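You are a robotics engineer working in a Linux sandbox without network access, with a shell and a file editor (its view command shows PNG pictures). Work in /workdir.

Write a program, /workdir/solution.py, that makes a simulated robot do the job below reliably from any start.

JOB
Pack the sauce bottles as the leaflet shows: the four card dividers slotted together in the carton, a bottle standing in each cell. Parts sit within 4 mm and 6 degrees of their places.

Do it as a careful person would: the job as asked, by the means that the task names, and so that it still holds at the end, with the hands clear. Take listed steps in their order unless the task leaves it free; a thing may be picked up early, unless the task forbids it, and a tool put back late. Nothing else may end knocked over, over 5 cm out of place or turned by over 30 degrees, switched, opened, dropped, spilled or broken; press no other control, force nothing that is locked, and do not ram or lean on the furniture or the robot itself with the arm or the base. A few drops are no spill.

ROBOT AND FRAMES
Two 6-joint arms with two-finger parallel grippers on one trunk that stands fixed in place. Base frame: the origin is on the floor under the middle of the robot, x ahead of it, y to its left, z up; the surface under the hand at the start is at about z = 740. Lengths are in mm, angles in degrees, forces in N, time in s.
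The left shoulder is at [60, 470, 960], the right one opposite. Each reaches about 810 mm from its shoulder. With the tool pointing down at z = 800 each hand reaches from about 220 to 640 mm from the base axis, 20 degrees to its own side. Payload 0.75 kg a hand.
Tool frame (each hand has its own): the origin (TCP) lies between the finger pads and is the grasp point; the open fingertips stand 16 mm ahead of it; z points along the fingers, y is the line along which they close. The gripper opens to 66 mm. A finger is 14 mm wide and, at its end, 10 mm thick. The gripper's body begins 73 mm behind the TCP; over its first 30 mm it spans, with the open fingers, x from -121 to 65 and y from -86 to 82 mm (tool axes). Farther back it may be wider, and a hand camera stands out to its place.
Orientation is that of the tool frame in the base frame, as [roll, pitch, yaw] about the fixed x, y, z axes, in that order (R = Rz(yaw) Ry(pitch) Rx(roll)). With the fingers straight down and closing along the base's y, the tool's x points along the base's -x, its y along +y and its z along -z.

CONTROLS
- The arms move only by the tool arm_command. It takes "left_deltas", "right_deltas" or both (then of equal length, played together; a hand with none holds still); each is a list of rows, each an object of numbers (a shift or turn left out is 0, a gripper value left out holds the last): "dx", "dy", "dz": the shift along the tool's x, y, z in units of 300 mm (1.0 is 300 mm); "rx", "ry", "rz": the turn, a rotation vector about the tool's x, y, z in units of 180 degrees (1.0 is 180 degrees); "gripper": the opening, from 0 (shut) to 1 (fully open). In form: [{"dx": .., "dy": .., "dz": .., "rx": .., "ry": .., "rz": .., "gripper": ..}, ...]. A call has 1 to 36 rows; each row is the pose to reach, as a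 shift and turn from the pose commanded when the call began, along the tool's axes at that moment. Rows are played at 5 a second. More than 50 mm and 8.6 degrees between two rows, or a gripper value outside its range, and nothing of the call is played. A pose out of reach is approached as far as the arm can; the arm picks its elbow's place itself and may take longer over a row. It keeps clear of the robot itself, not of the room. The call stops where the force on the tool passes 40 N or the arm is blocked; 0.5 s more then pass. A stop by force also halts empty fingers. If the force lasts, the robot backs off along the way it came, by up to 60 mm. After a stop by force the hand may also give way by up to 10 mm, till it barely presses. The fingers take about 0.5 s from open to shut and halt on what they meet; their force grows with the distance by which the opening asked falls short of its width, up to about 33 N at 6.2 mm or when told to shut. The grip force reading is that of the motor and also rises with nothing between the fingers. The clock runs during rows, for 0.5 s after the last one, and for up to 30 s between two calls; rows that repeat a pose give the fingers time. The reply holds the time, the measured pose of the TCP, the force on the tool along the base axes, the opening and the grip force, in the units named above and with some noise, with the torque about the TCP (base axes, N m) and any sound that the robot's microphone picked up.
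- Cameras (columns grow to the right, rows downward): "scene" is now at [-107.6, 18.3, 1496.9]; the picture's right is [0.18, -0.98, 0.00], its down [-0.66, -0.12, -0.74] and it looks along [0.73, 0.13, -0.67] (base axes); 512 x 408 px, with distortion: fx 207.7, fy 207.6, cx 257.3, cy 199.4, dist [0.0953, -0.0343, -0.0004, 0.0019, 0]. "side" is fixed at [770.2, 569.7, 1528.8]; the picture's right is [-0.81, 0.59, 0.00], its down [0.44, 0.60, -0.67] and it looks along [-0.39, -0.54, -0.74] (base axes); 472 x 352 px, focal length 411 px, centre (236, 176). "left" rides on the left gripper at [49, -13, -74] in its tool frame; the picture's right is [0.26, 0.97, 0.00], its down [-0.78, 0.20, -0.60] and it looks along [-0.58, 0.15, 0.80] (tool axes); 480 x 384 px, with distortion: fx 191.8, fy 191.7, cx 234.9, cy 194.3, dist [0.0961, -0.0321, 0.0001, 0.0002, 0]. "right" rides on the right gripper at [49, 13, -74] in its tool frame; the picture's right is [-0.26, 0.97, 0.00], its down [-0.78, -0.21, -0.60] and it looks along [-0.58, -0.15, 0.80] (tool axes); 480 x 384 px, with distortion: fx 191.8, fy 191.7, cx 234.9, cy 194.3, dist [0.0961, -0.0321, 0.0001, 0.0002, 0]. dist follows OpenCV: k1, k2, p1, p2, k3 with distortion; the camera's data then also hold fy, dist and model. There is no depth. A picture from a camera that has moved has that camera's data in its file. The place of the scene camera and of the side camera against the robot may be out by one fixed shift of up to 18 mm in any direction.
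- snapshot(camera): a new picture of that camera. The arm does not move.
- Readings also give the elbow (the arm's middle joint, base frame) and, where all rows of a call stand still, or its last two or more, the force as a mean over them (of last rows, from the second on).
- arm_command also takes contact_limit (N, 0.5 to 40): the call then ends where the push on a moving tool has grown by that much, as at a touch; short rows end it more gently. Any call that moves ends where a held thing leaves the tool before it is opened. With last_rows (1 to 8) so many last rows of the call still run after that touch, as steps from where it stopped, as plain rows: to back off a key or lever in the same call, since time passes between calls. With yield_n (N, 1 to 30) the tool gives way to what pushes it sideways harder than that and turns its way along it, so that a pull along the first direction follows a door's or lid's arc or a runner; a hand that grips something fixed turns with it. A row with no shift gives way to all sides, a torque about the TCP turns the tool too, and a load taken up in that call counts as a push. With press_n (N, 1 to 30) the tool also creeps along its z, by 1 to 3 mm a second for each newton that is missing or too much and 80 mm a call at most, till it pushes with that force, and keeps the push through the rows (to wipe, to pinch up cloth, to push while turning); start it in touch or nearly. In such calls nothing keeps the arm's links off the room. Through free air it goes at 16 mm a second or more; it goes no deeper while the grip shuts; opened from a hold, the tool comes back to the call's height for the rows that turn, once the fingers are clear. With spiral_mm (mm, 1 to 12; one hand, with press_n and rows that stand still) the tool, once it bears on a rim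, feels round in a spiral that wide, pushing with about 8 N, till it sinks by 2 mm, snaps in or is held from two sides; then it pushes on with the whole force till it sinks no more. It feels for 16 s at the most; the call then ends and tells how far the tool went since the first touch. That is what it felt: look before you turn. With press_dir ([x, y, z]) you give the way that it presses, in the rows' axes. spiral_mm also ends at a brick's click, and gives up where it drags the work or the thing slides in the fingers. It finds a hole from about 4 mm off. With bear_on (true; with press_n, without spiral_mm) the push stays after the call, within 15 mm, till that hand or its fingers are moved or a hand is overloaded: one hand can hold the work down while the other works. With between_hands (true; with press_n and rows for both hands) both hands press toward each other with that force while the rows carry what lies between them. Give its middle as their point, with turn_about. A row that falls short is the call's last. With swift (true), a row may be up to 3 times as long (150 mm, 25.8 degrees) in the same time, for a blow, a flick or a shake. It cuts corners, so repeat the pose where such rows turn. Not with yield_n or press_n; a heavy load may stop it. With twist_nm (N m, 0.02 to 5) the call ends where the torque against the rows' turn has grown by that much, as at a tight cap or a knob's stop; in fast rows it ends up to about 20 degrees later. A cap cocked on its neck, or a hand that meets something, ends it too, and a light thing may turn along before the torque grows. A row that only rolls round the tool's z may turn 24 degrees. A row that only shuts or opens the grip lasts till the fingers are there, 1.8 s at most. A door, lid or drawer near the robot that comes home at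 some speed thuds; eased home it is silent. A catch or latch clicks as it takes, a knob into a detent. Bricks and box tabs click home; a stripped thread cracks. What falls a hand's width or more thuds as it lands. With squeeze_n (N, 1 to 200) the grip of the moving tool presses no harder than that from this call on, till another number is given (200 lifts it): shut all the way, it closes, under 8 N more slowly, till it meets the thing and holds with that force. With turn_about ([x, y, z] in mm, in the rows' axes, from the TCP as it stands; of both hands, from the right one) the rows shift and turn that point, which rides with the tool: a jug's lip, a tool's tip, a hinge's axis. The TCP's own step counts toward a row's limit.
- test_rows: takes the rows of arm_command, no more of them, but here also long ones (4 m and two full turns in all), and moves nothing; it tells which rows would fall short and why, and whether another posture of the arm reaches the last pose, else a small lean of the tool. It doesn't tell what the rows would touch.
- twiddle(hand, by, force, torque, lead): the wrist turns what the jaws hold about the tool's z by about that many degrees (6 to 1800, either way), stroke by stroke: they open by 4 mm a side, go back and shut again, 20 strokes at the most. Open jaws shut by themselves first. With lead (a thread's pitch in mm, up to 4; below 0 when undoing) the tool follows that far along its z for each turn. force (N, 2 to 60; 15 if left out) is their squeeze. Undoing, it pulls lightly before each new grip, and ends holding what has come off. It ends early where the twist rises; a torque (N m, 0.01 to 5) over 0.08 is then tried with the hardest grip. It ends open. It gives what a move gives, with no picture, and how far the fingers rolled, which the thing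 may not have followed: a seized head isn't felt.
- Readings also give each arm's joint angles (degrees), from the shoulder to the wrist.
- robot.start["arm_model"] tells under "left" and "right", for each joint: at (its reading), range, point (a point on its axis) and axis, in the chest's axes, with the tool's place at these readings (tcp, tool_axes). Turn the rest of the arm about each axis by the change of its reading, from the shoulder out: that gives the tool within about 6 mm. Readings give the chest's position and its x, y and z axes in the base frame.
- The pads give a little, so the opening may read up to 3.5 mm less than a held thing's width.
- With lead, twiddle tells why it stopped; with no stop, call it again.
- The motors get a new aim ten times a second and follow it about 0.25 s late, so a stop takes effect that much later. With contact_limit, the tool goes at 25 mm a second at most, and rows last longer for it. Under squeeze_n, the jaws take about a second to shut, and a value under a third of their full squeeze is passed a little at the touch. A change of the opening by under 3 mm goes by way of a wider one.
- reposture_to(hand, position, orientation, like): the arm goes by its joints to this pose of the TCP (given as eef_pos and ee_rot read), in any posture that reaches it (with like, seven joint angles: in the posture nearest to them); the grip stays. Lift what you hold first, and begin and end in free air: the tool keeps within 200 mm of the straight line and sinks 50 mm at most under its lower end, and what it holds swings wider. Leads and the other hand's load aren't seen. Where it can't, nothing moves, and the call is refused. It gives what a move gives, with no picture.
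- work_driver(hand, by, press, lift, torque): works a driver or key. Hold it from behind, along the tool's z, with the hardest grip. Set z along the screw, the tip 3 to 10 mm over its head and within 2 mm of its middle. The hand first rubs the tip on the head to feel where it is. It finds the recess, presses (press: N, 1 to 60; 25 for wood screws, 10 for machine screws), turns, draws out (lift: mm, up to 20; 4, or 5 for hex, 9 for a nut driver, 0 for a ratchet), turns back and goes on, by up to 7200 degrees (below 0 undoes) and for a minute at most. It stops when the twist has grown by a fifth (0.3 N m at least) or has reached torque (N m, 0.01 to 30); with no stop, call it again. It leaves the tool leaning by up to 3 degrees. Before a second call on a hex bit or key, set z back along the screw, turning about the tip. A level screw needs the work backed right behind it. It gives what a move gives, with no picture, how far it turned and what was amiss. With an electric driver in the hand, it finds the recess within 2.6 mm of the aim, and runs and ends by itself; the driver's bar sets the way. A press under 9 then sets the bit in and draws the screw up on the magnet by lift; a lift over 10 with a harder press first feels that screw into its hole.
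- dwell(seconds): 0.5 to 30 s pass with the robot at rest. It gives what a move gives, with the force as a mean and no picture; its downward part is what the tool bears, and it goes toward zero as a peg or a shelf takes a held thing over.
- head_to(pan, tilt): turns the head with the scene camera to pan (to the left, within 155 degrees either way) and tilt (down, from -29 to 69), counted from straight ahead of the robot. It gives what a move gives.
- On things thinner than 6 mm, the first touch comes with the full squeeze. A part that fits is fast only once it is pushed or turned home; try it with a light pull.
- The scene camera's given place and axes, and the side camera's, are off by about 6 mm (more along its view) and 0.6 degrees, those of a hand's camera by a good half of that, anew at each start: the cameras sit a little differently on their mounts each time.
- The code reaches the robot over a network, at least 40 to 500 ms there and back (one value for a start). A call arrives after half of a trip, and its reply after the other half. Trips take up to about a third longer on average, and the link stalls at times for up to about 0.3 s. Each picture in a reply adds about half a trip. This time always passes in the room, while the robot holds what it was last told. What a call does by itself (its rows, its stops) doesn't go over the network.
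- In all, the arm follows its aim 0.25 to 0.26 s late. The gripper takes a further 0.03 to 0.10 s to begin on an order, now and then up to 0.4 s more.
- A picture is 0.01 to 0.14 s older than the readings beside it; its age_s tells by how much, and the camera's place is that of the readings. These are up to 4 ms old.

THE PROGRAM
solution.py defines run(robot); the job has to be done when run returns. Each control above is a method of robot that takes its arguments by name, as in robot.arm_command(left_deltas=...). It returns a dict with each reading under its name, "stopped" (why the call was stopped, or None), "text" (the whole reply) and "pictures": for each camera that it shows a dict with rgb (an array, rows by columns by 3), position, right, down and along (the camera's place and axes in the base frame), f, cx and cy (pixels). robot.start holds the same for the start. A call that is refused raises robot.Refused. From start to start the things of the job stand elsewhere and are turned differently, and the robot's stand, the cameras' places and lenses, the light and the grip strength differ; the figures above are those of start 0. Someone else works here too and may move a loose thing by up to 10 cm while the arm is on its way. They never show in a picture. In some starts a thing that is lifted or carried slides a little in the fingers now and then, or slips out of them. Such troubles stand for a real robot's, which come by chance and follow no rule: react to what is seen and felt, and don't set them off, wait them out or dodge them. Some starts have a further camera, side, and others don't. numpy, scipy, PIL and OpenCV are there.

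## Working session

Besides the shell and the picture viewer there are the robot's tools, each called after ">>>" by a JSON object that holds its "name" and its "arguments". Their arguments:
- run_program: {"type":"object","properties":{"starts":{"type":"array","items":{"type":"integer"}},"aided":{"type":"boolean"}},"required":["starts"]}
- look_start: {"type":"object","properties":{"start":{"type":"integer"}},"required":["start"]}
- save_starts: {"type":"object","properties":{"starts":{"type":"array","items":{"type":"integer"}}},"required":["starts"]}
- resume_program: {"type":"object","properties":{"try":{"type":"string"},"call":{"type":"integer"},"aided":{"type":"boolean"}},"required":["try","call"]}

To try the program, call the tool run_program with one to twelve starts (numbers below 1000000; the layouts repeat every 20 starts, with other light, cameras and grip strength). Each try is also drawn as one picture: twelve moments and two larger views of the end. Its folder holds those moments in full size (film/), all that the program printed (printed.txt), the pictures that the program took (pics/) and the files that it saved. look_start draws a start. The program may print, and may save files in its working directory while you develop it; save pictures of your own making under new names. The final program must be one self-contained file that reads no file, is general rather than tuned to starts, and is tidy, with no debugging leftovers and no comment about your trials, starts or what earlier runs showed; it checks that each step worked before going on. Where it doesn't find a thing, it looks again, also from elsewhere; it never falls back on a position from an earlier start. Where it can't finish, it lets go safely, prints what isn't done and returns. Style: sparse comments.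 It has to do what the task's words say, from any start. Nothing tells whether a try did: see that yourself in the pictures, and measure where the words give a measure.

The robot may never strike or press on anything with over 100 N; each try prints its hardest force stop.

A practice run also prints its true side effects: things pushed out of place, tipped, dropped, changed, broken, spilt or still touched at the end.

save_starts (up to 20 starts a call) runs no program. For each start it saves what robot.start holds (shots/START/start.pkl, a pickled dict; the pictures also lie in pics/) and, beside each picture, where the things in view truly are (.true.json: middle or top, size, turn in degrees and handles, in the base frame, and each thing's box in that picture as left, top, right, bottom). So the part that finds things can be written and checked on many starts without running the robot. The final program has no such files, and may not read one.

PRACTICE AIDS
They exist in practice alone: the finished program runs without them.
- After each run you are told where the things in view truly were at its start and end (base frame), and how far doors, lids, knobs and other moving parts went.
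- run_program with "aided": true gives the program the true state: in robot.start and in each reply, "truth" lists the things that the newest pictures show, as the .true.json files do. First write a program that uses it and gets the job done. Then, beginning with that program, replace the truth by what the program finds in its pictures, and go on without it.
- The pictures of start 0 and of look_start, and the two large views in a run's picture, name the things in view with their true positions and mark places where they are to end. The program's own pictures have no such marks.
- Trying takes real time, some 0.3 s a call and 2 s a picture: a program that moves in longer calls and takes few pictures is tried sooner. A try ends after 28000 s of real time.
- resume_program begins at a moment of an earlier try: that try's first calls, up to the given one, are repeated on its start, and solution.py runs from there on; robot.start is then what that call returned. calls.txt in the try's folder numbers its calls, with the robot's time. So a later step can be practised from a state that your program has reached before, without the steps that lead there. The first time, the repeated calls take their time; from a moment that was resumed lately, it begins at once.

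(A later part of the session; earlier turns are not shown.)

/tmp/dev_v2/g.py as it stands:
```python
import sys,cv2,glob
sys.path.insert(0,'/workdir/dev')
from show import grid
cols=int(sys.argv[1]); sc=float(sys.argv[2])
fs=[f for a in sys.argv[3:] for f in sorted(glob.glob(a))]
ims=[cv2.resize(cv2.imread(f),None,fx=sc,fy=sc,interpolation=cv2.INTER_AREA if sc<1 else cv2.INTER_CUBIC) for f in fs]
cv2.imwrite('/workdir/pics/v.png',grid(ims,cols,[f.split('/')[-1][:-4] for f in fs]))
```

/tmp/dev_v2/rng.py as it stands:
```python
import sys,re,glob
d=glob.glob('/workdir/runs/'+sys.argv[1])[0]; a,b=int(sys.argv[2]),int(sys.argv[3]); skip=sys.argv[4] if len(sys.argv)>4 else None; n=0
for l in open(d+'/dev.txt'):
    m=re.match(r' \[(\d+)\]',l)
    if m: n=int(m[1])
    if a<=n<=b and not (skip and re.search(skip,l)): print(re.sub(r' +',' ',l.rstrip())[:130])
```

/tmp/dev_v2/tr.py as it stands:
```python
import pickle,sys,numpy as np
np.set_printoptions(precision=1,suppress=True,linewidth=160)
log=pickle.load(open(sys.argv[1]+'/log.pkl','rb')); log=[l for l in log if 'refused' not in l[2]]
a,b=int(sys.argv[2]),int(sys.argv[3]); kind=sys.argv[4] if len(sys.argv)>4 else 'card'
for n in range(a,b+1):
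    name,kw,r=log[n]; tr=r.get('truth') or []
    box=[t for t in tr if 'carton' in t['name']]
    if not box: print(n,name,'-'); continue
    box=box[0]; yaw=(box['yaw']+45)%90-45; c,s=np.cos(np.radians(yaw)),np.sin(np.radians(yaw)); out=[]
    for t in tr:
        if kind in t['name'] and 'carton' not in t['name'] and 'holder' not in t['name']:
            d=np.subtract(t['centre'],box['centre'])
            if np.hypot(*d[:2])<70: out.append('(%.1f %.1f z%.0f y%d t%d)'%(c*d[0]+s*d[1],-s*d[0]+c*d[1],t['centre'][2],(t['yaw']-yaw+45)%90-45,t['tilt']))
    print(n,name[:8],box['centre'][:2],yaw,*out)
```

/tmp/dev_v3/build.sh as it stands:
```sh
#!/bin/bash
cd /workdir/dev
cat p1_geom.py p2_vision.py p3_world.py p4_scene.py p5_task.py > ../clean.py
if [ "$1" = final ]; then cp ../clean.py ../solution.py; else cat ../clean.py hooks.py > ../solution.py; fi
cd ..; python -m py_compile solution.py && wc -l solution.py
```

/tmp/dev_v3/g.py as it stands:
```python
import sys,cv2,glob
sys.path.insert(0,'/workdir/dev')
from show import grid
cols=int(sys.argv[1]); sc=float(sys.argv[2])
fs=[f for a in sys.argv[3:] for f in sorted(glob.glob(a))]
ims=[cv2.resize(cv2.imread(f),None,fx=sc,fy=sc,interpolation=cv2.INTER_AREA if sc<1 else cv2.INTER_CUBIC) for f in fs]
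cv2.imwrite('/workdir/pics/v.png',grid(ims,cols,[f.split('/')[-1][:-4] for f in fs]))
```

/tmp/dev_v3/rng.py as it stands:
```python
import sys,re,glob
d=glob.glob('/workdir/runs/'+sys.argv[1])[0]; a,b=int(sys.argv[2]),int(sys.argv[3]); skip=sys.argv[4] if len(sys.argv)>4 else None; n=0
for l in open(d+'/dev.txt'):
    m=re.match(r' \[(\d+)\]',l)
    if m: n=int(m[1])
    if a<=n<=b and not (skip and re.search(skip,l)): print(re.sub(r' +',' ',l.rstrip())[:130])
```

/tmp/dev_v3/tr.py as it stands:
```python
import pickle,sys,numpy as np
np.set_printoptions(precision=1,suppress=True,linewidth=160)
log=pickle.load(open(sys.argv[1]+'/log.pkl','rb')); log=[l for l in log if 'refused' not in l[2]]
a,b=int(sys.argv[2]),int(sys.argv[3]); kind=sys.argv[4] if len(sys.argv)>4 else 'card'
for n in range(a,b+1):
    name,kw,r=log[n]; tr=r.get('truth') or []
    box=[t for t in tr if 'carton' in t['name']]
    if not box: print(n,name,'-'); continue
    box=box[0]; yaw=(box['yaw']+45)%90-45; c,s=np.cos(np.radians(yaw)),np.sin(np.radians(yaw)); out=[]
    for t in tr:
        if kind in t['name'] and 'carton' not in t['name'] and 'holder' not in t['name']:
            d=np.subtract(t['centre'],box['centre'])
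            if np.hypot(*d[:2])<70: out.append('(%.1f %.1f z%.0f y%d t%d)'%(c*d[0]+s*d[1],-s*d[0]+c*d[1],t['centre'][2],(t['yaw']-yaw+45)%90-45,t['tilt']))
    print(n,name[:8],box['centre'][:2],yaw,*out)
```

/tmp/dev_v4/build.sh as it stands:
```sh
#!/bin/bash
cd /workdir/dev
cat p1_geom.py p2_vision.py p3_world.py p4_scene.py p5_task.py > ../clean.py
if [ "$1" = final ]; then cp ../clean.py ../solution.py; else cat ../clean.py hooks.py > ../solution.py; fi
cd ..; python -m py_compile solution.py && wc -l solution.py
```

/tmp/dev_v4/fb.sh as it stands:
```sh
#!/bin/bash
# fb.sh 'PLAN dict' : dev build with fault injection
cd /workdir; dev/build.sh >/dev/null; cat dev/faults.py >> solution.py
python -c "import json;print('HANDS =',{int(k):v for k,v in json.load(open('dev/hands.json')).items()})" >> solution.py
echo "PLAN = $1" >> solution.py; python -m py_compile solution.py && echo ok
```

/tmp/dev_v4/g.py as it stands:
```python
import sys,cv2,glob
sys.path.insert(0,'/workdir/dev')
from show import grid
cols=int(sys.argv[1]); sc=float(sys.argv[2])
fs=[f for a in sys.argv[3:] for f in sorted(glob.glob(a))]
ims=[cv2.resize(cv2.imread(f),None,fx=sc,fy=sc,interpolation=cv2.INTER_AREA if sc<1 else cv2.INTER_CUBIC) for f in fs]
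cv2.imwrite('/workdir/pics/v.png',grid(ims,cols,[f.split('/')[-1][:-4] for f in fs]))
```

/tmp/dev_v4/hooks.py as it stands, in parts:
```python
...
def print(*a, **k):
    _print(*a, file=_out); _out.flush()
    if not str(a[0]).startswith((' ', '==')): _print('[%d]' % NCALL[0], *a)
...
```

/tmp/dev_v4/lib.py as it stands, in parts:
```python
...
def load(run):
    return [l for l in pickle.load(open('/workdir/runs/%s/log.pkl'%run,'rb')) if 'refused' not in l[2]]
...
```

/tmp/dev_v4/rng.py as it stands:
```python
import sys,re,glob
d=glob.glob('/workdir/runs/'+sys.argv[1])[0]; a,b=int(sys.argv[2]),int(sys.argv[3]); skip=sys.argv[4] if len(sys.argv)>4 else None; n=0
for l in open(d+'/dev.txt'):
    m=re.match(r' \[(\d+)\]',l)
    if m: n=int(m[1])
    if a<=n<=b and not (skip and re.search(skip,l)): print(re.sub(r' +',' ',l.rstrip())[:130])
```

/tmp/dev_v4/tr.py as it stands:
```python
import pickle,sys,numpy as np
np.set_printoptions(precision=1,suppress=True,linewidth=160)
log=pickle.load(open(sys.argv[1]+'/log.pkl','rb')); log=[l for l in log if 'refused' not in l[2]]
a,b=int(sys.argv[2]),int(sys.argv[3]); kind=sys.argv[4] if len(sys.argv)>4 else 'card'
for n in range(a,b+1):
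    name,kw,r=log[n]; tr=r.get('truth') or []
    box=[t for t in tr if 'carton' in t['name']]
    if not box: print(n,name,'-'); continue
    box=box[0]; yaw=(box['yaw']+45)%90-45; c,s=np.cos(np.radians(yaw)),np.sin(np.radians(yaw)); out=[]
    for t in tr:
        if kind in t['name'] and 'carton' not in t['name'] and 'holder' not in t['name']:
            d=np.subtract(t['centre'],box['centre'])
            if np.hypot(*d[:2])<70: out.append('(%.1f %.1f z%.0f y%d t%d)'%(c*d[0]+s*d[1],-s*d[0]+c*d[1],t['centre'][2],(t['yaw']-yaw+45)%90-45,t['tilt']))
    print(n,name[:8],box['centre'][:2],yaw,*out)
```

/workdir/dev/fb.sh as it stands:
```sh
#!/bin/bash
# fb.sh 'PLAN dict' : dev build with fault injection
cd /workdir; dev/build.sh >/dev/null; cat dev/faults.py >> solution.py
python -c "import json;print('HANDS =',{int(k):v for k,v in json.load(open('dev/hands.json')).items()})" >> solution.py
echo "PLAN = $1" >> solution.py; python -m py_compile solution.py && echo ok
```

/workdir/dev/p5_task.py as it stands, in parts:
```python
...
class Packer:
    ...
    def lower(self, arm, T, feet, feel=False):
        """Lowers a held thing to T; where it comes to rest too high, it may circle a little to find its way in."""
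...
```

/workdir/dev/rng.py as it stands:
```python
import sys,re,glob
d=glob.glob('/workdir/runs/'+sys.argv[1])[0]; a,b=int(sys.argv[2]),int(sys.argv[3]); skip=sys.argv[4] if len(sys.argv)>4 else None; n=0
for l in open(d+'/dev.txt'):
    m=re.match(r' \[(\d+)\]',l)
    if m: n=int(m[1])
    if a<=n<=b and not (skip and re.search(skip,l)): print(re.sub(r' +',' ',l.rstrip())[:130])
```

>>> {"name": "run_program", "arguments": {"starts": [20000,20001,20002,20004,20005,20010,20011,20012,20013,20014,20016,20018], "aided": true}}

```text
start 20000: the program ran to its end; ended at 506 s after 331 calls; force stops 0; side effects: none; picture: runs/027_start20000/film.png
truly, at the start (base frame, mm): 
truly, at the end (base frame, mm): bottle carton middle [457.0, 102.0, 792.0], turned -168.0 degrees; card divider middle [479.0, 107.0, 784.0], turned -78.0 degrees; card divider middle [434.0, 97.0, 784.0], turned -78.0 degrees; card divider middle [452.0, 124.0, 784.0], turned 12.0 degrees; card divider middle [461.0, 79.0, 784.0], turned 12.0 degrees; sauce bottle middle [447.0, 145.0, 792.0], turned -33.0 degrees; sauce bottle middle [455.0, 102.0, 792.0], turned 61.0 degrees; sauce bottle middle [511.0, 66.0, 792.0], turned 112.0 degrees; sauce bottle middle [403.0, 137.0, 792.0], turned 168.0 degrees; sauce bottle middle [412.0, 92.0, 792.0], turned 78.0 degrees; sauce bottle middle [421.0, 47.0, 792.0], turned 27.0 degrees; sauce bottle middle [500.0, 111.0, 792.0], turned 112.0 degrees; sauce bottle middle [465.0, 56.0, 792.0], turned -95.0 degrees; sauce bottle middle [492.0, 156.0, 792.0], turned 171.0 degrees; lock lead middle [368.0, 494.0, 743.0]; divider holder middle [471.0, 331.0, 755.0], turned -115.0 degrees
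[330] Done: four dividers and nine bottles are in the carton.

start 20001: the program ran to its end; ended at 440 s after 321 calls; force stops 0; side effects: none; picture: runs/027_start20001/film.png
truly, at the start (base frame, mm): 
truly, at the end (base frame, mm): bottle carton middle [442.0, 60.0, 792.0], turned -179.0 degrees; card divider middle [466.0, 61.0, 784.0], turned -89.0 degrees; card divider middle [420.0, 60.0, 784.0], turned -89.0 degrees; card divider middle [442.0, 83.0, 784.0], turned 1.0 degrees; card divider middle [443.0, 38.0, 784.0], turned 1.0 degrees; sauce bottle middle [395.0, 58.0, 792.0], turned 165.0 degrees; sauce bottle middle [443.0, 61.0, 792.0], turned -88.0 degrees; sauce bottle middle [487.0, 108.0, 792.0], turned -75.0 degrees; sauce bottle middle [398.0, 106.0, 792.0], turned -45.0 degrees; sauce bottle middle [489.0, 16.0, 792.0], turned 146.0 degrees; sauce bottle middle [441.0, 106.0, 792.0], turned 76.0 degrees; sauce bottle middle [443.0, 13.0, 792.0], turned -95.0 degrees; sauce bottle middle [488.0, 61.0, 792.0], turned -77.0 degrees; sauce bottle middle [398.0, 14.0, 792.0], turned -77.0 degrees; lock lead middle [368.0, 494.0, 743.0]; divider holder middle [437.0, 323.0, 755.0], turned -73.0 degrees
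[320] Done: four dividers and nine bottles are in the carton.

start 20002: the program ran to its end; ended at 622 s after 396 calls; force stops 0; side effects: none; picture: runs/027_start20002/film.png
truly, at the start (base frame, mm): bottle carton middle [524.0, 9.0, 792.0], turned 88.0 degrees; card divider middle [428.0, 239.0, 786.0], turned -104.0 degrees; card divider middle [472.0, 228.0, 786.0], turned -104.0 degrees; card divider middle [516.0, 217.0, 786.0], turned -104.0 degrees; card divider middle [560.0, 206.0, 786.0], turned -104.0 degrees; sauce bottle middle [479.0, -213.0, 788.0], turned -158.0 degrees; sauce bottle middle [460.0, -297.0, 788.0], turned 97.0 degrees; sauce bottle middle [378.0, -285.0, 788.0], turned 15.0 degrees; sauce bottle middle [364.0, -194.0, 788.0], turned 161.0 degrees; sauce bottle middle [708.0, -320.0, 788.0], turned 174.0 degrees; sauce bottle middle [478.0, -135.0, 788.0], turned 114.0 degrees; sauce bottle middle [315.0, -296.0, 788.0], turned 170.0 degrees; sauce bottle middle [396.0, -104.0, 788.0], turned -169.0 degrees; sauce bottle middle [569.0, -308.0, 788.0], turned -15.0 degrees; divider holder middle [494.0, 222.0, 755.0], turned -104.0 degrees; lock lead middle [418.0, 394.0, 743.0]
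truly, at the end (base frame, mm): bottle carton middle [485.0, 39.0, 792.0], turned 88.0 degrees; card divider middle [508.0, 39.0, 784.0], turned -91.0 degrees; card divider middle [462.0, 40.0, 784.0], turned -92.0 degrees; card divider middle [486.0, 62.0, 784.0], turned -2.0 degrees; card divider middle [484.0, 16.0, 784.0], turned -1.0 degrees; sauce bottle middle [439.0, -6.0, 792.0], turned -99.0 degrees; sauce bottle middle [529.0, -9.0, 792.0], turned 118.0 degrees; sauce bottle middle [484.0, -6.0, 792.0], turned 52.0 degrees; sauce bottle middle [438.0, 39.0, 792.0], turned 152.0 degrees; sauce bottle middle [487.0, 85.0, 792.0], turned -66.0 degrees; sauce bottle middle [441.0, 85.0, 792.0], turned 131.0 degrees; sauce bottle middle [530.0, 38.0, 792.0], turned -153.0 degrees; sauce bottle middle [531.0, 83.0, 792.0], turned -89.0 degrees; sauce bottle middle [485.0, 39.0, 792.0], turned 18.0 degrees; lock lead middle [418.0, 394.0, 743.0]; lock lead middle [418.0, 490.0, 743.0]
[395] Done: four dividers and nine bottles are in the carton.

start 20004: the program ran to its end; ended at 419 s after 309 calls; force stops 0; side effects: none; picture: runs/027_start20004/film.png
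truly, at the start (base frame, mm): 
truly, at the end (base frame, mm): bottle carton middle [365.0, -32.0, 792.0], turned -83.0 degrees; card divider middle [387.0, -29.0, 784.0], turned -83.0 degrees; card divider middle [342.0, -35.0, 784.0], turned -83.0 degrees; card divider middle [362.0, -9.0, 784.0], turned 7.0 degrees; card divider middle [367.0, -55.0, 784.0], turned 7.0 degrees; sauce bottle middle [369.0, -78.0, 792.0], turned -72.0 degrees; sauce bottle middle [325.0, -84.0, 792.0], turned -78.0 degrees; sauce bottle middle [358.0, 13.0, 792.0], turned -55.0 degrees; sauce bottle middle [313.0, 7.0, 792.0], turned -154.0 degrees; sauce bottle middle [411.0, -25.0, 792.0], turned 123.0 degrees; sauce bottle middle [364.0, -32.0, 792.0], turned 20.0 degrees; sauce bottle middle [404.0, 19.0, 792.0], turned -146.0 degrees; sauce bottle middle [319.0, -38.0, 792.0], turned -81.0 degrees; sauce bottle middle [416.0, -72.0, 792.0], turned -89.0 degrees; lock lead middle [368.0, 344.0, 743.0]; lock lead middle [368.0, 440.0, 743.0]
[308] Done: four dividers and nine bottles are in the carton.

start 20005: the program ran to its end; ended at 503 s after 323 calls; force stops 0; side effects: none; picture: runs/027_start20005/film.png
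truly, at the start (base frame, mm): 
truly, at the end (base frame, mm): bottle carton middle [426.0, 128.0, 792.0], turned -85.0 degrees; card divider middle [449.0, 130.0, 784.0], turned -85.0 degrees; card divider middle [403.0, 126.0, 784.0], turned -86.0 degrees; card divider middle [424.0, 151.0, 784.0], turned 5.0 degrees; card divider middle [427.0, 105.0, 784.0], turned 5.0 degrees; sauce bottle middle [476.0, 83.0, 792.0], turned -89.0 degrees; sauce bottle middle [424.0, 128.0, 792.0], turned -107.0 degrees; sauce bottle middle [421.0, 174.0, 792.0], turned 75.0 degrees; sauce bottle middle [468.0, 178.0, 792.0], turned 79.0 degrees; sauce bottle middle [383.0, 76.0, 792.0], turned 34.0 degrees; sauce bottle middle [428.0, 80.0, 792.0], turned 151.0 degrees; sauce bottle middle [380.0, 123.0, 792.0], turned 77.0 degrees; sauce bottle middle [376.0, 171.0, 792.0], turned 129.0 degrees; sauce bottle middle [471.0, 132.0, 792.0], turned -23.0 degrees; lock lead middle [368.0, 544.0, 743.0]; divider holder middle [495.0, 336.0, 755.0], turned -106.0 degrees
[322] Done: four dividers and nine bottles are in the carton.

start 20010: the program ran to its end; ended at 513 s after 309 calls; force stops 0; side effects: none; picture: runs/027_start20010/film.png
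truly, at the start (base frame, mm): 
truly, at the end (base frame, mm): bottle carton middle [373.0, 40.0, 792.0], turned 88.0 degrees; card divider middle [397.0, 39.0, 784.0], turned -92.0 degrees; card divider middle [351.0, 40.0, 784.0], turned -92.0 degrees; card divider middle [374.0, 62.0, 784.0], turned -2.0 degrees; card divider middle [373.0, 16.0, 784.0], turned -2.0 degrees; sauce bottle middle [419.0, 38.0, 792.0], turned 15.0 degrees; sauce bottle middle [329.0, 41.0, 792.0], turned 174.0 degrees; sauce bottle middle [330.0, 86.0, 792.0], turned -9.0 degrees; sauce bottle middle [375.0, 85.0, 792.0], turned -156.0 degrees; sauce bottle middle [374.0, 39.0, 792.0], turned 35.0 degrees; sauce bottle middle [328.0, -4.0, 792.0], turned -108.0 degrees; sauce bottle middle [419.0, -7.0, 792.0], turned 86.0 degrees; sauce bottle middle [372.0, -6.0, 792.0], turned 38.0 degrees; sauce bottle middle [420.0, 83.0, 792.0], turned -56.0 degrees; lock lead middle [368.0, 394.0, 743.0]; lock lead middle [368.0, 490.0, 743.0]
[308] Done: four dividers and nine bottles are in the carton.

start 20011: the program ran to its end; ended at 558 s after 387 calls; force stops 0; side effects: none; picture: runs/027_start20011/film.png
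truly, at the start (base frame, mm): bottle carton middle [504.0, -94.0, 792.0], turned -90.0 degrees; card divider middle [442.0, 148.0, 786.0], turned -103.0 degrees; card divider middle [485.0, 139.0, 786.0], turned -103.0 degrees; card divider middle [529.0, 129.0, 786.0], turned -103.0 degrees; card divider middle [573.0, 119.0, 786.0], turned -103.0 degrees; sauce bottle middle [344.0, 61.0, 788.0], turned -167.0 degrees; sauce bottle middle [356.0, -63.0, 788.0], turned -35.0 degrees; sauce bottle middle [427.0, -341.0, 788.0], turned -159.0 degrees; sauce bottle middle [504.0, -384.0, 788.0], turned 17.0 degrees; sauce bottle middle [619.0, -337.0, 788.0], turned 155.0 degrees; sauce bottle middle [343.0, -173.0, 788.0], turned -35.0 degrees; sauce bottle middle [522.0, -249.0, 788.0], turned -45.0 degrees; sauce bottle middle [342.0, -275.0, 788.0], turned 6.0 degrees; sauce bottle middle [627.0, -141.0, 788.0], turned 80.0 degrees; divider holder middle [507.0, 134.0, 755.0], turned -103.0 degrees; lock lead middle [418.0, 344.0, 743.0]
truly, at the end (base frame, mm): bottle carton middle [407.0, -20.0, 792.0], turned -102.0 degrees; card divider middle [430.0, -25.0, 784.0], turned -102.0 degrees; card divider middle [385.0, -16.0, 784.0], turned -102.0 degrees; card divider middle [412.0, 3.0, 784.0], turned -12.0 degrees; card divider middle [403.0, -43.0, 784.0], turned -12.0 degrees; sauce bottle middle [397.0, -66.0, 792.0], turned -179.0 degrees; sauce bottle middle [452.0, -31.0, 792.0], turned -63.0 degrees; sauce bottle middle [417.0, 25.0, 792.0], turned -144.0 degrees; sauce bottle middle [363.0, -11.0, 792.0], turned 123.0 degrees; sauce bottle middle [354.0, -55.0, 792.0], turned -123.0 degrees; sauce bottle middle [407.0, -21.0, 792.0], turned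 -49.0 degrees; sauce bottle middle [372.0, 35.0, 792.0], turned 48.0 degrees; sauce bottle middle [444.0, -74.0, 792.0], turned 38.0 degrees; sauce bottle middle [462.0, 15.0, 792.0], turned 80.0 degrees; lock lead middle [418.0, 344.0, 743.0]; lock lead middle [418.0, 440.0, 743.0]
[386] Done: four dividers and nine bottles are in the carton.

start 20012: the program ran to its end; ended at 479 s after 317 calls; force stops 0; side effects: none; picture: runs/027_start20012/film.png
truly, at the start (base frame, mm): bottle carton middle [364.0, 95.0, 792.0], turned -89.0 degrees; card divider middle [446.0, 322.0, 786.0], turned -113.0 degrees; card divider middle [487.0, 304.0, 786.0], turned -113.0 degrees; card divider middle [529.0, 286.0, 786.0], turned -113.0 degrees; card divider middle [570.0, 269.0, 786.0], turned -113.0 degrees; sauce bottle middle [499.0, -150.0, 788.0], turned -69.0 degrees; sauce bottle middle [301.0, -248.0, 788.0], turned -71.0 degrees; sauce bottle middle [404.0, -65.0, 788.0], turned 88.0 degrees; sauce bottle middle [522.0, 84.0, 788.0], turned 141.0 degrees; sauce bottle middle [430.0, -168.0, 788.0], turned -110.0 degrees; sauce bottle middle [294.0, -83.0, 788.0], turned -129.0 degrees; sauce bottle middle [490.0, -9.0, 788.0], turned -26.0 degrees; sauce bottle middle [338.0, -151.0, 788.0], turned 30.0 degrees; sauce bottle middle [589.0, 10.0, 788.0], turned 163.0 degrees; divider holder middle [508.0, 295.0, 755.0], turned -113.0 degrees
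truly, at the end (base frame, mm): bottle carton middle [368.0, 98.0, 792.0], turned -88.0 degrees; card divider middle [391.0, 100.0, 784.0], turned -88.0 degrees; card divider middle [345.0, 97.0, 784.0], turned -88.0 degrees; card divider middle [366.0, 122.0, 784.0], turned 3.0 degrees; card divider middle [368.0, 76.0, 784.0], turned 3.0 degrees; sauce bottle middle [325.0, 49.0, 792.0], turned -1.0 degrees; sauce bottle middle [368.0, 98.0, 792.0], turned -52.0 degrees; sauce bottle middle [366.0, 144.0, 792.0], turned 78.0 degrees; sauce bottle middle [413.0, 100.0, 792.0], turned 155.0 degrees; sauce bottle middle [322.0, 97.0, 792.0], turned -44.0 degrees; sauce bottle middle [412.0, 146.0, 792.0], turned -125.0 degrees; sauce bottle middle [321.0, 143.0, 792.0], turned -69.0 degrees; sauce bottle middle [370.0, 53.0, 792.0], turned 60.0 degrees; sauce bottle middle [415.0, 55.0, 792.0], turned 155.0 degrees; lock lead middle [368.0, 494.0, 743.0]; barrel plug middle [484.0, 471.0, 746.0], turned -90.0 degrees
[316] Done: four dividers and nine bottles are in the carton.

start 20013: the program ran to its end; ended at 520 s after 360 calls; force stops 0; side effects: none; picture: runs/027_start20013/film.png
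truly, at the start (base frame, mm): bottle carton middle [435.0, -25.0, 792.0], turned -90.0 degrees; card divider middle [425.0, 229.0, 786.0], turned -89.0 degrees; card divider middle [470.0, 230.0, 786.0], turned -89.0 degrees; card divider middle [515.0, 231.0, 786.0], turned -89.0 degrees; card divider middle [560.0, 232.0, 786.0], turned -89.0 degrees; sauce bottle middle [275.0, -217.0, 788.0], turned 75.0 degrees; sauce bottle middle [563.0, 30.0, 788.0], turned 173.0 degrees; sauce bottle middle [387.0, -159.0, 788.0], turned -137.0 degrees; sauce bottle middle [309.0, 89.0, 788.0], turned -107.0 degrees; sauce bottle middle [511.0, -154.0, 788.0], turned -114.0 degrees; sauce bottle middle [500.0, -255.0, 788.0], turned 162.0 degrees; sauce bottle middle [533.0, -334.0, 788.0], turned -139.0 degrees; sauce bottle middle [422.0, -310.0, 788.0], turned -3.0 degrees; sauce bottle middle [279.0, -290.0, 788.0], turned -77.0 degrees; divider holder middle [493.0, 230.0, 755.0], turned -89.0 degrees; lock lead middle [368.0, 394.0, 743.0]
truly, at the end (base frame, mm): bottle carton middle [428.0, 9.0, 792.0], turned -90.0 degrees; card divider middle [451.0, 9.0, 784.0], turned -90.0 degrees; card divider middle [405.0, 9.0, 784.0], turned -90.0 degrees; card divider middle [428.0, 32.0, 784.0], turned 0.0 degrees; card divider middle [428.0, -14.0, 784.0], turned 0.0 degrees; sauce bottle middle [428.0, 57.0, 792.0], turned 80.0 degrees; sauce bottle middle [473.0, 9.0, 792.0], turned 166.0 degrees; sauce bottle middle [428.0, -37.0, 792.0], turned -111.0 degrees; sauce bottle middle [475.0, 54.0, 792.0], turned -116.0 degrees; sauce bottle middle [382.0, 56.0, 792.0], turned -113.0 degrees; sauce bottle middle [383.0, 9.0, 792.0], turned -129.0 degrees; sauce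 bottle middle [383.0, -35.0, 792.0], turned -40.0 degrees; sauce bottle middle [428.0, 9.0, 792.0], turned 25.0 degrees; sauce bottle middle [474.0, -36.0, 792.0], turned -50.0 degrees; lock lead middle [368.0, 394.0, 743.0]; lock lead middle [368.0, 490.0, 743.0]
[269] Trouble: the right arm stopped: the held thing left the tool.
[285] Trouble: the bottle has slipped out of the fingers.
[359] Done: four dividers and nine bottles are in the carton.

start 20014: the program ran to its end; ended at 423 s after 318 calls; force stops 0; side effects: none; picture: runs/027_start20014/film.png
truly, at the start (base frame, mm): bottle carton middle [437.0, 50.0, 792.0], turned -90.0 degrees; card divider middle [425.0, 227.0, 786.0], turned -59.0 degrees; card divider middle [464.0, 250.0, 786.0], turned -59.0 degrees; card divider middle [503.0, 273.0, 786.0], turned -59.0 degrees; card divider middle [541.0, 296.0, 786.0], turned -59.0 degrees; sauce bottle middle [310.0, -33.0, 788.0], turned -128.0 degrees; sauce bottle middle [326.0, -116.0, 788.0], turned -173.0 degrees; sauce bottle middle [391.0, -122.0, 788.0], turned -178.0 degrees; sauce bottle middle [321.0, 113.0, 788.0], turned -87.0 degrees; sauce bottle middle [578.0, -239.0, 788.0], turned -164.0 degrees; sauce bottle middle [329.0, -255.0, 788.0], turned 68.0 degrees; sauce bottle middle [557.0, -70.0, 788.0], turned 87.0 degrees; sauce bottle middle [579.0, 52.0, 788.0], turned 82.0 degrees; sauce bottle middle [561.0, -136.0, 788.0], turned 161.0 degrees; divider holder middle [483.0, 261.0, 755.0], turned -59.0 degrees; barrel plug middle [484.0, 421.0, 746.0], turned -90.0 degrees
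truly, at the end (base frame, mm): bottle carton middle [439.0, 52.0, 792.0], turned -89.0 degrees; card divider middle [462.0, 52.0, 784.0], turned -89.0 degrees; card divider middle [415.0, 51.0, 784.0], turned -89.0 degrees; card divider middle [438.0, 74.0, 784.0], turned 1.0 degrees; card divider middle [439.0, 29.0, 784.0], turned 1.0 degrees; sauce bottle middle [482.0, 53.0, 792.0], turned -108.0 degrees; sauce bottle middle [437.0, 98.0, 792.0], turned 169.0 degrees; sauce bottle middle [392.0, 96.0, 792.0], turned -144.0 degrees; sauce bottle middle [484.0, 98.0, 792.0], turned -114.0 degrees; sauce bottle middle [392.0, 50.0, 792.0], turned -130.0 degrees; sauce bottle middle [438.0, 5.0, 792.0], turned 101.0 degrees; sauce bottle middle [485.0, 7.0, 792.0], turned 97.0 degrees; sauce bottle middle [439.0, 51.0, 792.0], turned 73.0 degrees; sauce bottle middle [393.0, 5.0, 792.0], turned -136.0 degrees; lock lead middle [368.0, 444.0, 743.0]; lock lead middle [368.0, 540.0, 743.0]
[317] Done: four dividers and nine bottles are in the carton.

start 20016: the program ran to its end; ended at 563 s after 356 calls; force stops 0; side effects: none; picture: runs/027_start20016/film.png
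truly, at the start (base frame, mm): bottle carton middle [433.0, 84.0, 792.0], turned -94.0 degrees; card divider middle [285.0, 293.0, 786.0], turned -100.0 degrees; card divider middle [330.0, 286.0, 786.0], turned -100.0 degrees; card divider middle [374.0, 278.0, 786.0], turned -100.0 degrees; card divider middle [419.0, 271.0, 786.0], turned -100.0 degrees; sauce bottle middle [555.0, 201.0, 788.0], turned -5.0 degrees; sauce bottle middle [348.0, -191.0, 788.0], turned -49.0 degrees; sauce bottle middle [551.0, -128.0, 788.0], turned -180.0 degrees; sauce bottle middle [449.0, -55.0, 788.0], turned -124.0 degrees; sauce bottle middle [347.0, -77.0, 788.0], turned 25.0 degrees; sauce bottle middle [293.0, 26.0, 788.0], turned -118.0 degrees; sauce bottle middle [566.0, -41.0, 788.0], turned 79.0 degrees; sauce bottle middle [662.0, -166.0, 788.0], turned -41.0 degrees; sauce bottle middle [281.0, -218.0, 788.0], turned 116.0 degrees; divider holder middle [352.0, 282.0, 755.0], turned -100.0 degrees; leaflet middle [727.0, 99.0, 873.0], turned -94.0 degrees
truly, at the end (base frame, mm): bottle carton middle [434.0, 86.0, 792.0], turned -93.0 degrees; card divider middle [457.0, 84.0, 784.0], turned -93.0 degrees; card divider middle [411.0, 86.0, 784.0], turned -93.0 degrees; card divider middle [435.0, 108.0, 784.0], turned -3.0 degrees; card divider middle [433.0, 63.0, 784.0], turned -3.0 degrees; sauce bottle middle [436.0, 130.0, 792.0], turned -36.0 degrees; sauce bottle middle [386.0, 42.0, 792.0], turned 5.0 degrees; sauce bottle middle [389.0, 89.0, 792.0], turned -135.0 degrees; sauce bottle middle [433.0, 85.0, 792.0], turned -116.0 degrees; sauce bottle middle [482.0, 129.0, 792.0], turned 3.0 degrees; sauce bottle middle [479.0, 83.0, 792.0], turned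 -102.0 degrees; sauce bottle middle [391.0, 133.0, 792.0], turned 103.0 degrees; sauce bottle middle [476.0, 37.0, 792.0], turned 6.0 degrees; sauce bottle middle [431.0, 39.0, 792.0], turned 142.0 degrees; divider holder middle [350.0, 283.0, 755.0], turned -100.0 degrees; lock lead middle [368.0, 494.0, 743.0]
[114] Trouble: the left arm stopped: the held thing left the tool.
[149] Trouble: the bottle has slipped out of the fingers.
[209] Trouble: the bottle has slipped out of the fingers.
[355] Done: four dividers and nine bottles are in the carton.

start 20018: the program ran to its end; ended at 460 s after 347 calls; force stops 0; side effects: none; picture: runs/027_start20018/film.png
truly, at the start (base frame, mm): bottle carton middle [463.0, -8.0, 792.0], turned -13.0 degrees; card divider middle [364.0, 167.0, 786.0], turned -57.0 degrees; card divider middle [402.0, 191.0, 786.0], turned -57.0 degrees; card divider middle [440.0, 215.0, 786.0], turned -57.0 degrees; card divider middle [477.0, 240.0, 786.0], turned -57.0 degrees; sauce bottle middle [404.0, -301.0, 788.0], turned -9.0 degrees; sauce bottle middle [621.0, -173.0, 788.0], turned -121.0 degrees; sauce bottle middle [338.0, -341.0, 788.0], turned 141.0 degrees; sauce bottle middle [526.0, -266.0, 788.0], turned -180.0 degrees; sauce bottle middle [435.0, -157.0, 788.0], turned -133.0 degrees; sauce bottle middle [603.0, -262.0, 788.0], turned -3.0 degrees; sauce bottle middle [347.0, -187.0, 788.0], turned 12.0 degrees; sauce bottle middle [526.0, -143.0, 788.0], turned -112.0 degrees; sauce bottle middle [633.0, -101.0, 788.0], turned 95.0 degrees; divider holder middle [421.0, 203.0, 755.0], turned -57.0 degrees; lock lead middle [418.0, 394.0, 743.0]
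truly, at the end (base frame, mm): bottle carton middle [423.0, -6.0, 792.0], turned -5.0 degrees; card divider middle [446.0, -8.0, 784.0], turned -95.0 degrees; card divider middle [400.0, -4.0, 784.0], turned -95.0 degrees; card divider middle [424.0, 16.0, 784.0], turned -5.0 degrees; card divider middle [421.0, -29.0, 784.0], turned -5.0 degrees; sauce bottle middle [423.0, -8.0, 792.0], turned 17.0 degrees; sauce bottle middle [427.0, 39.0, 792.0], turned -95.0 degrees; sauce bottle middle [469.0, -12.0, 792.0], turned 165.0 degrees; sauce bottle middle [419.0, -53.0, 792.0], turned -114.0 degrees; sauce bottle middle [381.0, 41.0, 792.0], turned -135.0 degrees; sauce bottle middle [373.0, -49.0, 792.0], turned 69.0 degrees; sauce bottle middle [465.0, -56.0, 792.0], turned 33.0 degrees; sauce bottle middle [378.0, -3.0, 792.0], turned -31.0 degrees; sauce bottle middle [471.0, 35.0, 792.0], turned 112.0 degrees; lock lead middle [418.0, 394.0, 743.0]; lock lead middle [418.0, 490.0, 743.0]
[346] Done: four dividers and nine bottles are in the carton.
```

```bash
cd /workdir; python dev/an.py '027*' | cut -c1-420
```

```text
027_start20000 calls 332 | cards 4 [0.9, 0.5] bottles 9 [2.1, 2.0, 2.0] tilt 1.0 | set_down@249; "Done: four dividers and nine bottles are in the carton."@330
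027_start20001 calls 322 | cards 4 [1.2, 1.2] bottles 9 [2.9, 1.6, 1.4] tilt 0.0 | miss@138 10; miss@279 9; "Done: four dividers and nine bottles are in the carton."@320
027_start20002 calls 397 | cards 4 [0.8, 0.2] bottles 9 [1.9, 1.7, 1.6] tilt 0.0 | box moved 44@14; draw_carton@6; set_down@160; set_down@236; "Done: four dividers and nine bottles are in the carton."@395
027_start20004 calls 310 | cards 4 [0.9, 0.8] bottles 9 [1.6, 1.5, 1.4] tilt 0.0 | "Done: four dividers and nine bottles are in the carton."@308
027_start20005 calls 324 | cards 4 [1.0, 0.1] bottles 9 [3.2, 3.0, 2.5] tilt 0.0 | "Done: four dividers and nine bottles are in the carton."@322
027_start20010 calls 310 | cards 4 [1.3, 1.3] bottles 9 [2.6, 2.1, 2.1] tilt 0.0 | miss@185 15; "Done: four dividers and nine bottles are in the carton."@308
027_start20011 calls 388 | cards 4 [0.9, 0.9] bottles 9 [1.7, 1.6, 1.4] tilt 1.0 | box moved 121@62; draw_carton@6; set_down@15; draw_carton@31; set_down@39; draw_carton@55; "Done: four dividers and nine bottles are in the carton."@386
027_start20012 calls 318 | cards 4 [1.6, 1.3] bottles 9 [2.0, 1.5, 1.0] tilt 0.0 | "Done: four dividers and nine bottles are in the carton."@316
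027_start20013 calls 361 | cards 4 [0.0, 0.0] bottles 9 [2.2, 2.0, 1.4] tilt 0.0 | box moved 28@13; draw_carton@6; "Trouble: the right arm stopped: the held thing left the tool"@268; "Trouble: the bottle has slipped out of the fingers."@285; "Done: four dividers and nine bottles are in the carton."@359
027_start20014 calls 319 | cards 4 [1.2, 1.2] bottles 9 [3.0, 2.1, 1.6] tilt 0.0 | "Done: four dividers and nine bottles are in the carton."@317
027_start20016 calls 357 | cards 4 [1.2, 1.0] bottles 9 [2.0, 1.7, 1.4] tilt 0.0 | "Trouble: the left arm stopped: the held thing left the tool."@113; "Trouble: the bottle has slipped out of the fingers."@149; "Trouble: the bottle has slipped out of the fingers."@209; "Done: four dividers and nine bottles are in the carton."@355
027_start20018 calls 348 | cards 4 [1.4, 0.1] bottles 9 [2.8, 2.0, 2.0] tilt 0.0 | box moved 41@14; draw_carton@6; "Done: four dividers and nine bottles are in the carton."@346
```

```bash
cd /workdir; python dev/rng.py 027_start20010 181 188 'mount|trail|     ' | cut -c1-120; python dev/rng.py 027_start20013 266 269 'mount|trail|     ' | cut -c1-120;  python dev/rng.py 027_start20016 111 116 'mount|trail|     ' | cut -c1-120; grep -h -B1 "slipped" runs/027*/dev.txt | grep go | cut -c1-100
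```

```text
 [181] r go [ 703. -213. 831.] miss [ 0.5 -1.2 -1. ] 0.1deg gap 41.7 F [2. 1. 3.]
 [182] r go [ 703. -213. 831.] miss [ 0. -0.6 -1.6] 0.2deg gap 41.7 F [16. 6. -3.]
 [183] r grip 0 gap 20.7
 [184] r go [ 703. -214. 778.] miss [ 0.4 0.5 -1.4] 0.2deg gap 20.7 F [-1. 0. -6.]
 [185] r go [ 704. -213. 866.] miss [ -2.4 -0.6 -14.3] 1.2deg gap 20.7 F [-7. -3. -6.]
== put_bottle ['right'] t=298
 [186] r go [ 704. -213. 866.] miss [-1.6 0.1 -4.1] 0.4deg gap 20.7 F [21. 8. 1.]
 [187] r go [376. 92. 866.] miss [-1. -0.2 0.5] 0.4deg gap 20.7 F [ -6. -14. -3.]
 [188] view right
 [266] r go [ 503. -256. 831.] miss [ 0.1 -1.2 -0.5] 0.6deg gap 41.8 F [0. 0. 4.]
 [267] r grip 0 gap 20.6
 [268] r go [ 504. -257. 778.] miss [-0.7 -0.7 -0.6] 0.2deg gap 20.5 F [ 1. -0. -6.]
 STOP 269 stopped in row 4 (right hand): the held thing left the tool; the commanded pose is now the measured one
Trouble: the right arm stopped: the held thing left the tool.
== recover [False] t=382
 [111] l go [291. 24. 831.] miss [-1.1 -0.2 -0.2] 0.1deg gap 42.1 F [ 0. -2. 3.]
 [112] l grip 0 gap 21.0
 [113] l go [290. 24. 778.] miss [-1.7 -0.1 -0.6] 0.5deg gap 21.0 F [-1. 0. -6.]
 STOP 114 stopped in row 8 (left hand): the held thing left the tool; the commanded pose is now the measured one
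Trouble: the left arm stopped: the held thing left the tool.
== recover [False] t=177
 [115] l grip 0 gap 0.1
 [116] r grip 66.0 gap 66.0
 [285] r go [ 536. -336.  778.] miss [1.2 0.1 1.8] 0.2deg gap 0.0 F [ 0. -0. -5.]
 [149] l go [552. 200. 778.] miss [-0.2 -1.4  1.9] 0.4deg gap 0.2 F [-1.  0. -5.]
 [209] l go [553. 202. 778.] miss [-0.4 -1.5  1.1] 0.3deg gap 0.0 F [-1.  0. -4.]
```

>>> {"name": "look_start", "arguments": {"start": 18}}

```text
time_s: 0.0
left_eef_pos: [278.6, 77.7, 1053.1]
left_ee_rot: [178.9, -0.7, 179.7]
left_force: [-0.4, 0.1, -0.6]
left_wrist_torque: [0.01, 0.0, -0.01]
left_finger_gap: 66.1
left_finger_force: 0.1
left_joint angles: [60.8, 19.3, 0.0, 65.1, 0.1, 96.9, 60.5]
left_elbow: [135.2, 333.1, 1225.1]
right_eef_pos: [318.3, -153.1, 1061.6]
right_ee_rot: [-179.1, -0.8, -179.8]
right_force: [-0.6, -0.5, -0.1]
right_wrist_torque: [-0.02, -0.02, -0.01]
right_finger_gap: 66.2
right_finger_force: 0.0
right_joint angles: [50.8, 10.6, 0.0, 76.1, 0.1, 94.5, 50.6]
right_elbow: [132.6, -379.7, 1244.1]
chest position: [-0.0, -0.1, 960.0]
chest axes: [[1.0, 0.0, 0.0], [0.0, 1.0, 0.0], [0.0, 0.0, 1.0]]
head pan, tilt: [-7.6, 44.1]
pictures: runs/028_start18/pics/000_scene.png, runs/028_start18/pics/000_right.png, runs/028_start18/pics/000_left.png, runs/028_start18/pics/000_side.png
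```

```bash
cd /workdir; python dev/g.py 2 1.5 runs/028_start18/pics/000_left.png runs/028_start18/pics/000_side.png; python dev/tr.py runs/027_start20016 113 118 sauce | cut -c1-200; python - <<'E'
import pickle
for run,a,b in (('027_start20016',112,119),('027_start20013',267,273)):
    log=[l for l in pickle.load(open('/workdir/runs/%s/log.pkl'%run,'rb')) if 'refused' not in l[2]]
    import numpy as np
    s='left' if '16' in run[-2:] else 'right'
    p0=np.array(log[a][2][s+'_eef_pos'])
    for n in range(a,b):
        r=log[n][2]; T=[t for t in r.get('truth') or [] if 'sauce' in t['name']]
        t=min(T,key=lambda t:np.linalg.norm(np.array(t['centre'][:2])-p0[:2])) if T else None
        print(n,log[n][0],r.get(s+'_eef_pos'),t and (t['centre'],t['tilt']),[l for l in r.get('text','').split('\n') if 'sound' in l.lower() or 'thud' in l])
E
```

```text
113 arm_command -
114 arm_command -
115 arm_command -
116 arm_command -
117 arm_command -
118 reposture_to -
112 arm_command [285.9, 17.8, 838.3] None []
113 arm_command [285.6, 18.1, 875.6] None []
114 arm_command [287.5, 16.3, 948.3] None []
115 arm_command [287.4, 16.6, 947.4] None []
116 arm_command [287.3, 16.8, 947.1] None []
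117 arm_command [288.0, 17.0, 946.8] None []
118 reposture_to [286.9, 17.0, 946.8] None []
267 arm_command [501.6, -260.6, 837.8] ([501.0, -255.0, 788.0], 1) []
268 arm_command [500.5, -260.0, 875.0] ([500.0, -256.0, 822.0], 0) []
269 arm_command [502.9, -257.9, 901.6] ([500.0, -256.0, 788.0], 0) []
270 arm_command [502.8, -258.1, 901.0] ([500.0, -256.0, 788.0], 0) []
271 arm_command [502.7, -258.2, 900.7] ([500.0, -256.0, 788.0], 0) []
272 reposture_to [502.6, -258.2, 900.5] ([500.0, -256.0, 788.0], 0) []
```

View /workdir/pics/v.png

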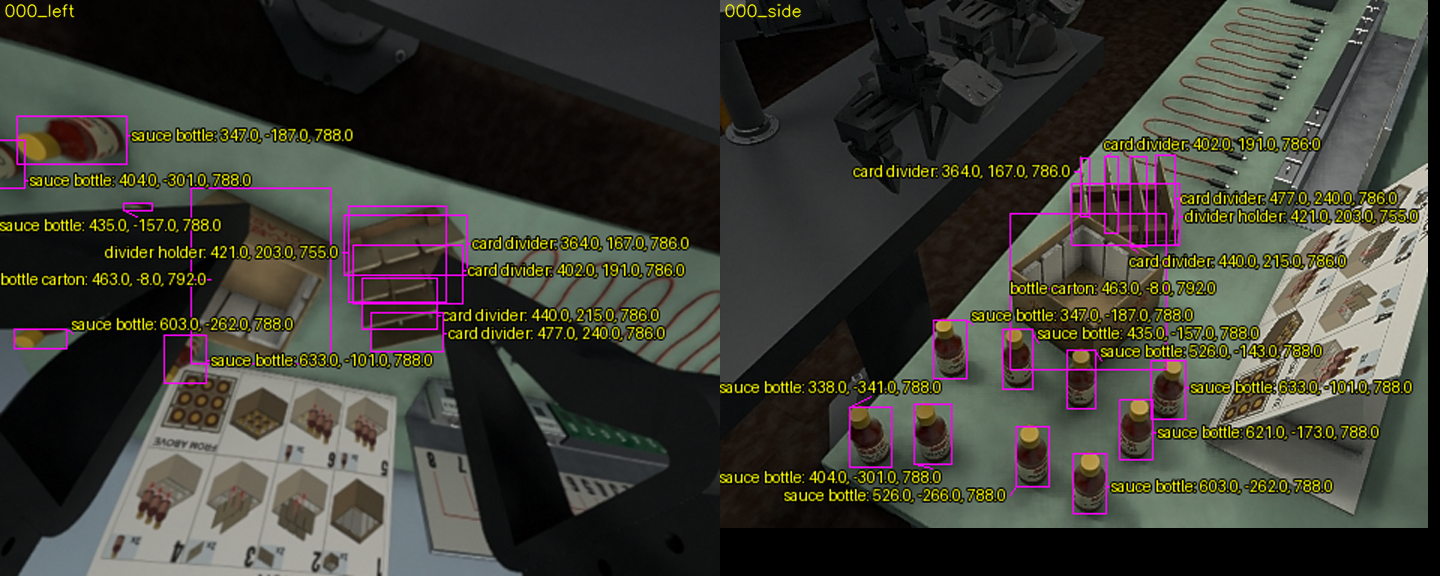

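```bash
cd /workdir; dev/fb.sh "{6:{('lift bottle',1):60,('lift bottle',3):75,('lift bottle',5):90,('lift bottle',7):105,('lift bottle',9):120,('lift bottle',11):70,('lift bottle',13):85,('lift bottle',15):100},7:{('lift bottle',1):110,('lift bottle',3):95,('lift bottle',5):80,('lift bottle',7):65,('lift bottle',9):125,('lift bottle',11):70,('lift bottle',13):85,('lift bottle',15):100}}"
```

```text
ok
```

>>> {"name": "run_program", "arguments": {"starts": [6,7], "aided": true}}

```text
start 6: the program ran to its end; ended at 646 s after 442 calls; force stops 0; side effects: none; picture: runs/029_start6/film.png
truly, at the start (base frame, mm): bottle carton middle [417.0, 15.0, 792.0], turned -79.0 degrees; card divider middle [336.0, 201.0, 786.0], turned -82.0 degrees; card divider middle [380.0, 206.0, 786.0], turned -82.0 degrees; card divider middle [425.0, 212.0, 786.0], turned -82.0 degrees; card divider middle [469.0, 218.0, 786.0], turned -82.0 degrees; sauce bottle middle [414.0, -162.0, 788.0], turned 97.0 degrees; sauce bottle middle [391.0, -256.0, 788.0], turned 144.0 degrees; sauce bottle middle [477.0, -340.0, 788.0], turned -92.0 degrees; sauce bottle middle [538.0, -286.0, 788.0], turned -111.0 degrees; sauce bottle middle [330.0, -359.0, 788.0], turned -174.0 degrees; sauce bottle middle [561.0, -134.0, 788.0], turned -96.0 degrees; sauce bottle middle [346.0, -155.0, 788.0], turned -180.0 degrees; sauce bottle middle [280.0, -215.0, 788.0], turned 40.0 degrees; sauce bottle middle [484.0, -191.0, 788.0], turned 40.0 degrees; divider holder middle [402.0, 209.0, 755.0], turned -82.0 degrees; lock lead middle [368.0, 394.0, 743.0]
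truly, at the end (base frame, mm): bottle carton middle [415.0, 19.0, 792.0], turned -79.0 degrees; card divider middle [437.0, 23.0, 784.0], turned -79.0 degrees; card divider middle [392.0, 14.0, 784.0], turned -79.0 degrees; card divider middle [410.0, 41.0, 784.0], turned 11.0 degrees; card divider middle [419.0, -4.0, 784.0], turned 11.0 degrees; sauce bottle middle [370.0, 9.0, 792.0], turned 92.0 degrees; sauce bottle middle [424.0, -26.0, 792.0], turned -158.0 degrees; sauce bottle middle [415.0, 19.0, 792.0], turned -55.0 degrees; sauce bottle middle [406.0, 63.0, 792.0], turned -74.0 degrees; sauce bottle middle [380.0, -35.0, 792.0], turned 158.0 degrees; sauce bottle middle [451.0, 72.0, 792.0], turned -76.0 degrees; sauce bottle middle [467.0, -18.0, 792.0], turned -159.0 degrees; sauce bottle middle [458.0, 27.0, 792.0], turned 43.0 degrees; sauce bottle middle [362.0, 54.0, 792.0], turned 47.0 degrees; lock lead middle [368.0, 394.0, 743.0]; lock lead middle [368.0, 490.0, 743.0]
[112] FAULT drop bottle 60
[116] Trouble: the bottle has slipped out of the fingers.
[152] FAULT drop bottle 75
[156] Trouble: the bottle has slipped out of the fingers.
[189] FAULT drop bottle 90
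[193] Trouble: the bottle has slipped out of the fingers.
[228] FAULT drop bottle 105
[232] Trouble: the bottle has slipped out of the fingers.
[266] FAULT drop bottle 120
[270] Trouble: the bottle has slipped out of the fingers.
[307] FAULT drop bottle 70
[311] Trouble: the bottle has slipped out of the fingers.
[348] FAULT drop bottle 85
[352] Trouble: the bottle has slipped out of the fingers.
[385] FAULT drop bottle 100
[389] Trouble: the bottle has slipped out of the fingers.
[441] Done: four dividers and nine bottles are in the carton.

start 7: the program ran to its end; ended at 628 s after 458 calls; force stops 0; side effects: none; picture: runs/029_start7/film.png
truly, at the start (base frame, mm): bottle carton middle [461.0, 49.0, 792.0], turned -90.0 degrees; card divider middle [377.0, 216.0, 786.0], turned -65.0 degrees; card divider middle [418.0, 235.0, 786.0], turned -65.0 degrees; card divider middle [459.0, 254.0, 786.0], turned -65.0 degrees; card divider middle [500.0, 272.0, 786.0], turned -65.0 degrees; sauce bottle middle [304.0, -98.0, 788.0], turned -155.0 degrees; sauce bottle middle [346.0, -265.0, 788.0], turned -116.0 degrees; sauce bottle middle [492.0, -229.0, 788.0], turned 95.0 degrees; sauce bottle middle [284.0, -24.0, 788.0], turned 2.0 degrees; sauce bottle middle [552.0, -114.0, 788.0], turned 164.0 degrees; sauce bottle middle [298.0, -200.0, 788.0], turned 18.0 degrees; sauce bottle middle [303.0, 53.0, 788.0], turned -168.0 degrees; sauce bottle middle [578.0, 79.0, 788.0], turned -8.0 degrees; sauce bottle middle [420.0, -141.0, 788.0], turned -21.0 degrees; divider holder middle [438.0, 244.0, 755.0], turned -65.0 degrees; lock lead middle [368.0, 444.0, 743.0]
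truly, at the end (base frame, mm): bottle carton middle [457.0, 49.0, 792.0], turned -91.0 degrees; card divider middle [480.0, 48.0, 784.0], turned -90.0 degrees; card divider middle [434.0, 49.0, 784.0], turned -90.0 degrees; card divider middle [458.0, 72.0, 784.0], turned -1.0 degrees; card divider middle [457.0, 25.0, 784.0], turned 0.0 degrees; sauce bottle middle [457.0, 94.0, 792.0], turned -151.0 degrees; sauce bottle middle [410.0, 50.0, 792.0], turned -116.0 degrees; sauce bottle middle [458.0, 50.0, 792.0], turned 118.0 degrees; sauce bottle middle [505.0, 95.0, 792.0], turned 9.0 degrees; sauce bottle middle [505.0, 3.0, 792.0], turned -164.0 degrees; sauce bottle middle [456.0, 3.0, 792.0], turned 38.0 degrees; sauce bottle middle [504.0, 48.0, 792.0], turned -152.0 degrees; sauce bottle middle [411.0, 95.0, 792.0], turned 22.0 degrees; sauce bottle middle [410.0, 3.0, 792.0], turned 30.0 degrees; lock lead middle [368.0, 444.0, 743.0]; lock lead middle [368.0, 540.0, 743.0]
[121] FAULT drop bottle 110
[125] Trouble: the bottle has slipped out of the fingers.
[159] FAULT drop bottle 95
[163] Trouble: the bottle has slipped out of the fingers.
[198] FAULT drop bottle 80
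[202] Trouble: the bottle has slipped out of the fingers.
[239] FAULT drop bottle 65
[243] Trouble: the bottle has slipped out of the fingers.
[276] FAULT drop bottle 125
[280] Trouble: the bottle has slipped out of the fingers.
[319] FAULT drop bottle 70
[323] Trouble: the bottle has slipped out of the fingers.
[359] FAULT drop bottle 85
[363] Trouble: the bottle has slipped out of the fingers.
[398] FAULT drop bottle 100
[402] Trouble: the bottle has slipped out of the fingers.
[457] Done: four dividers and nine bottles are in the carton.
```

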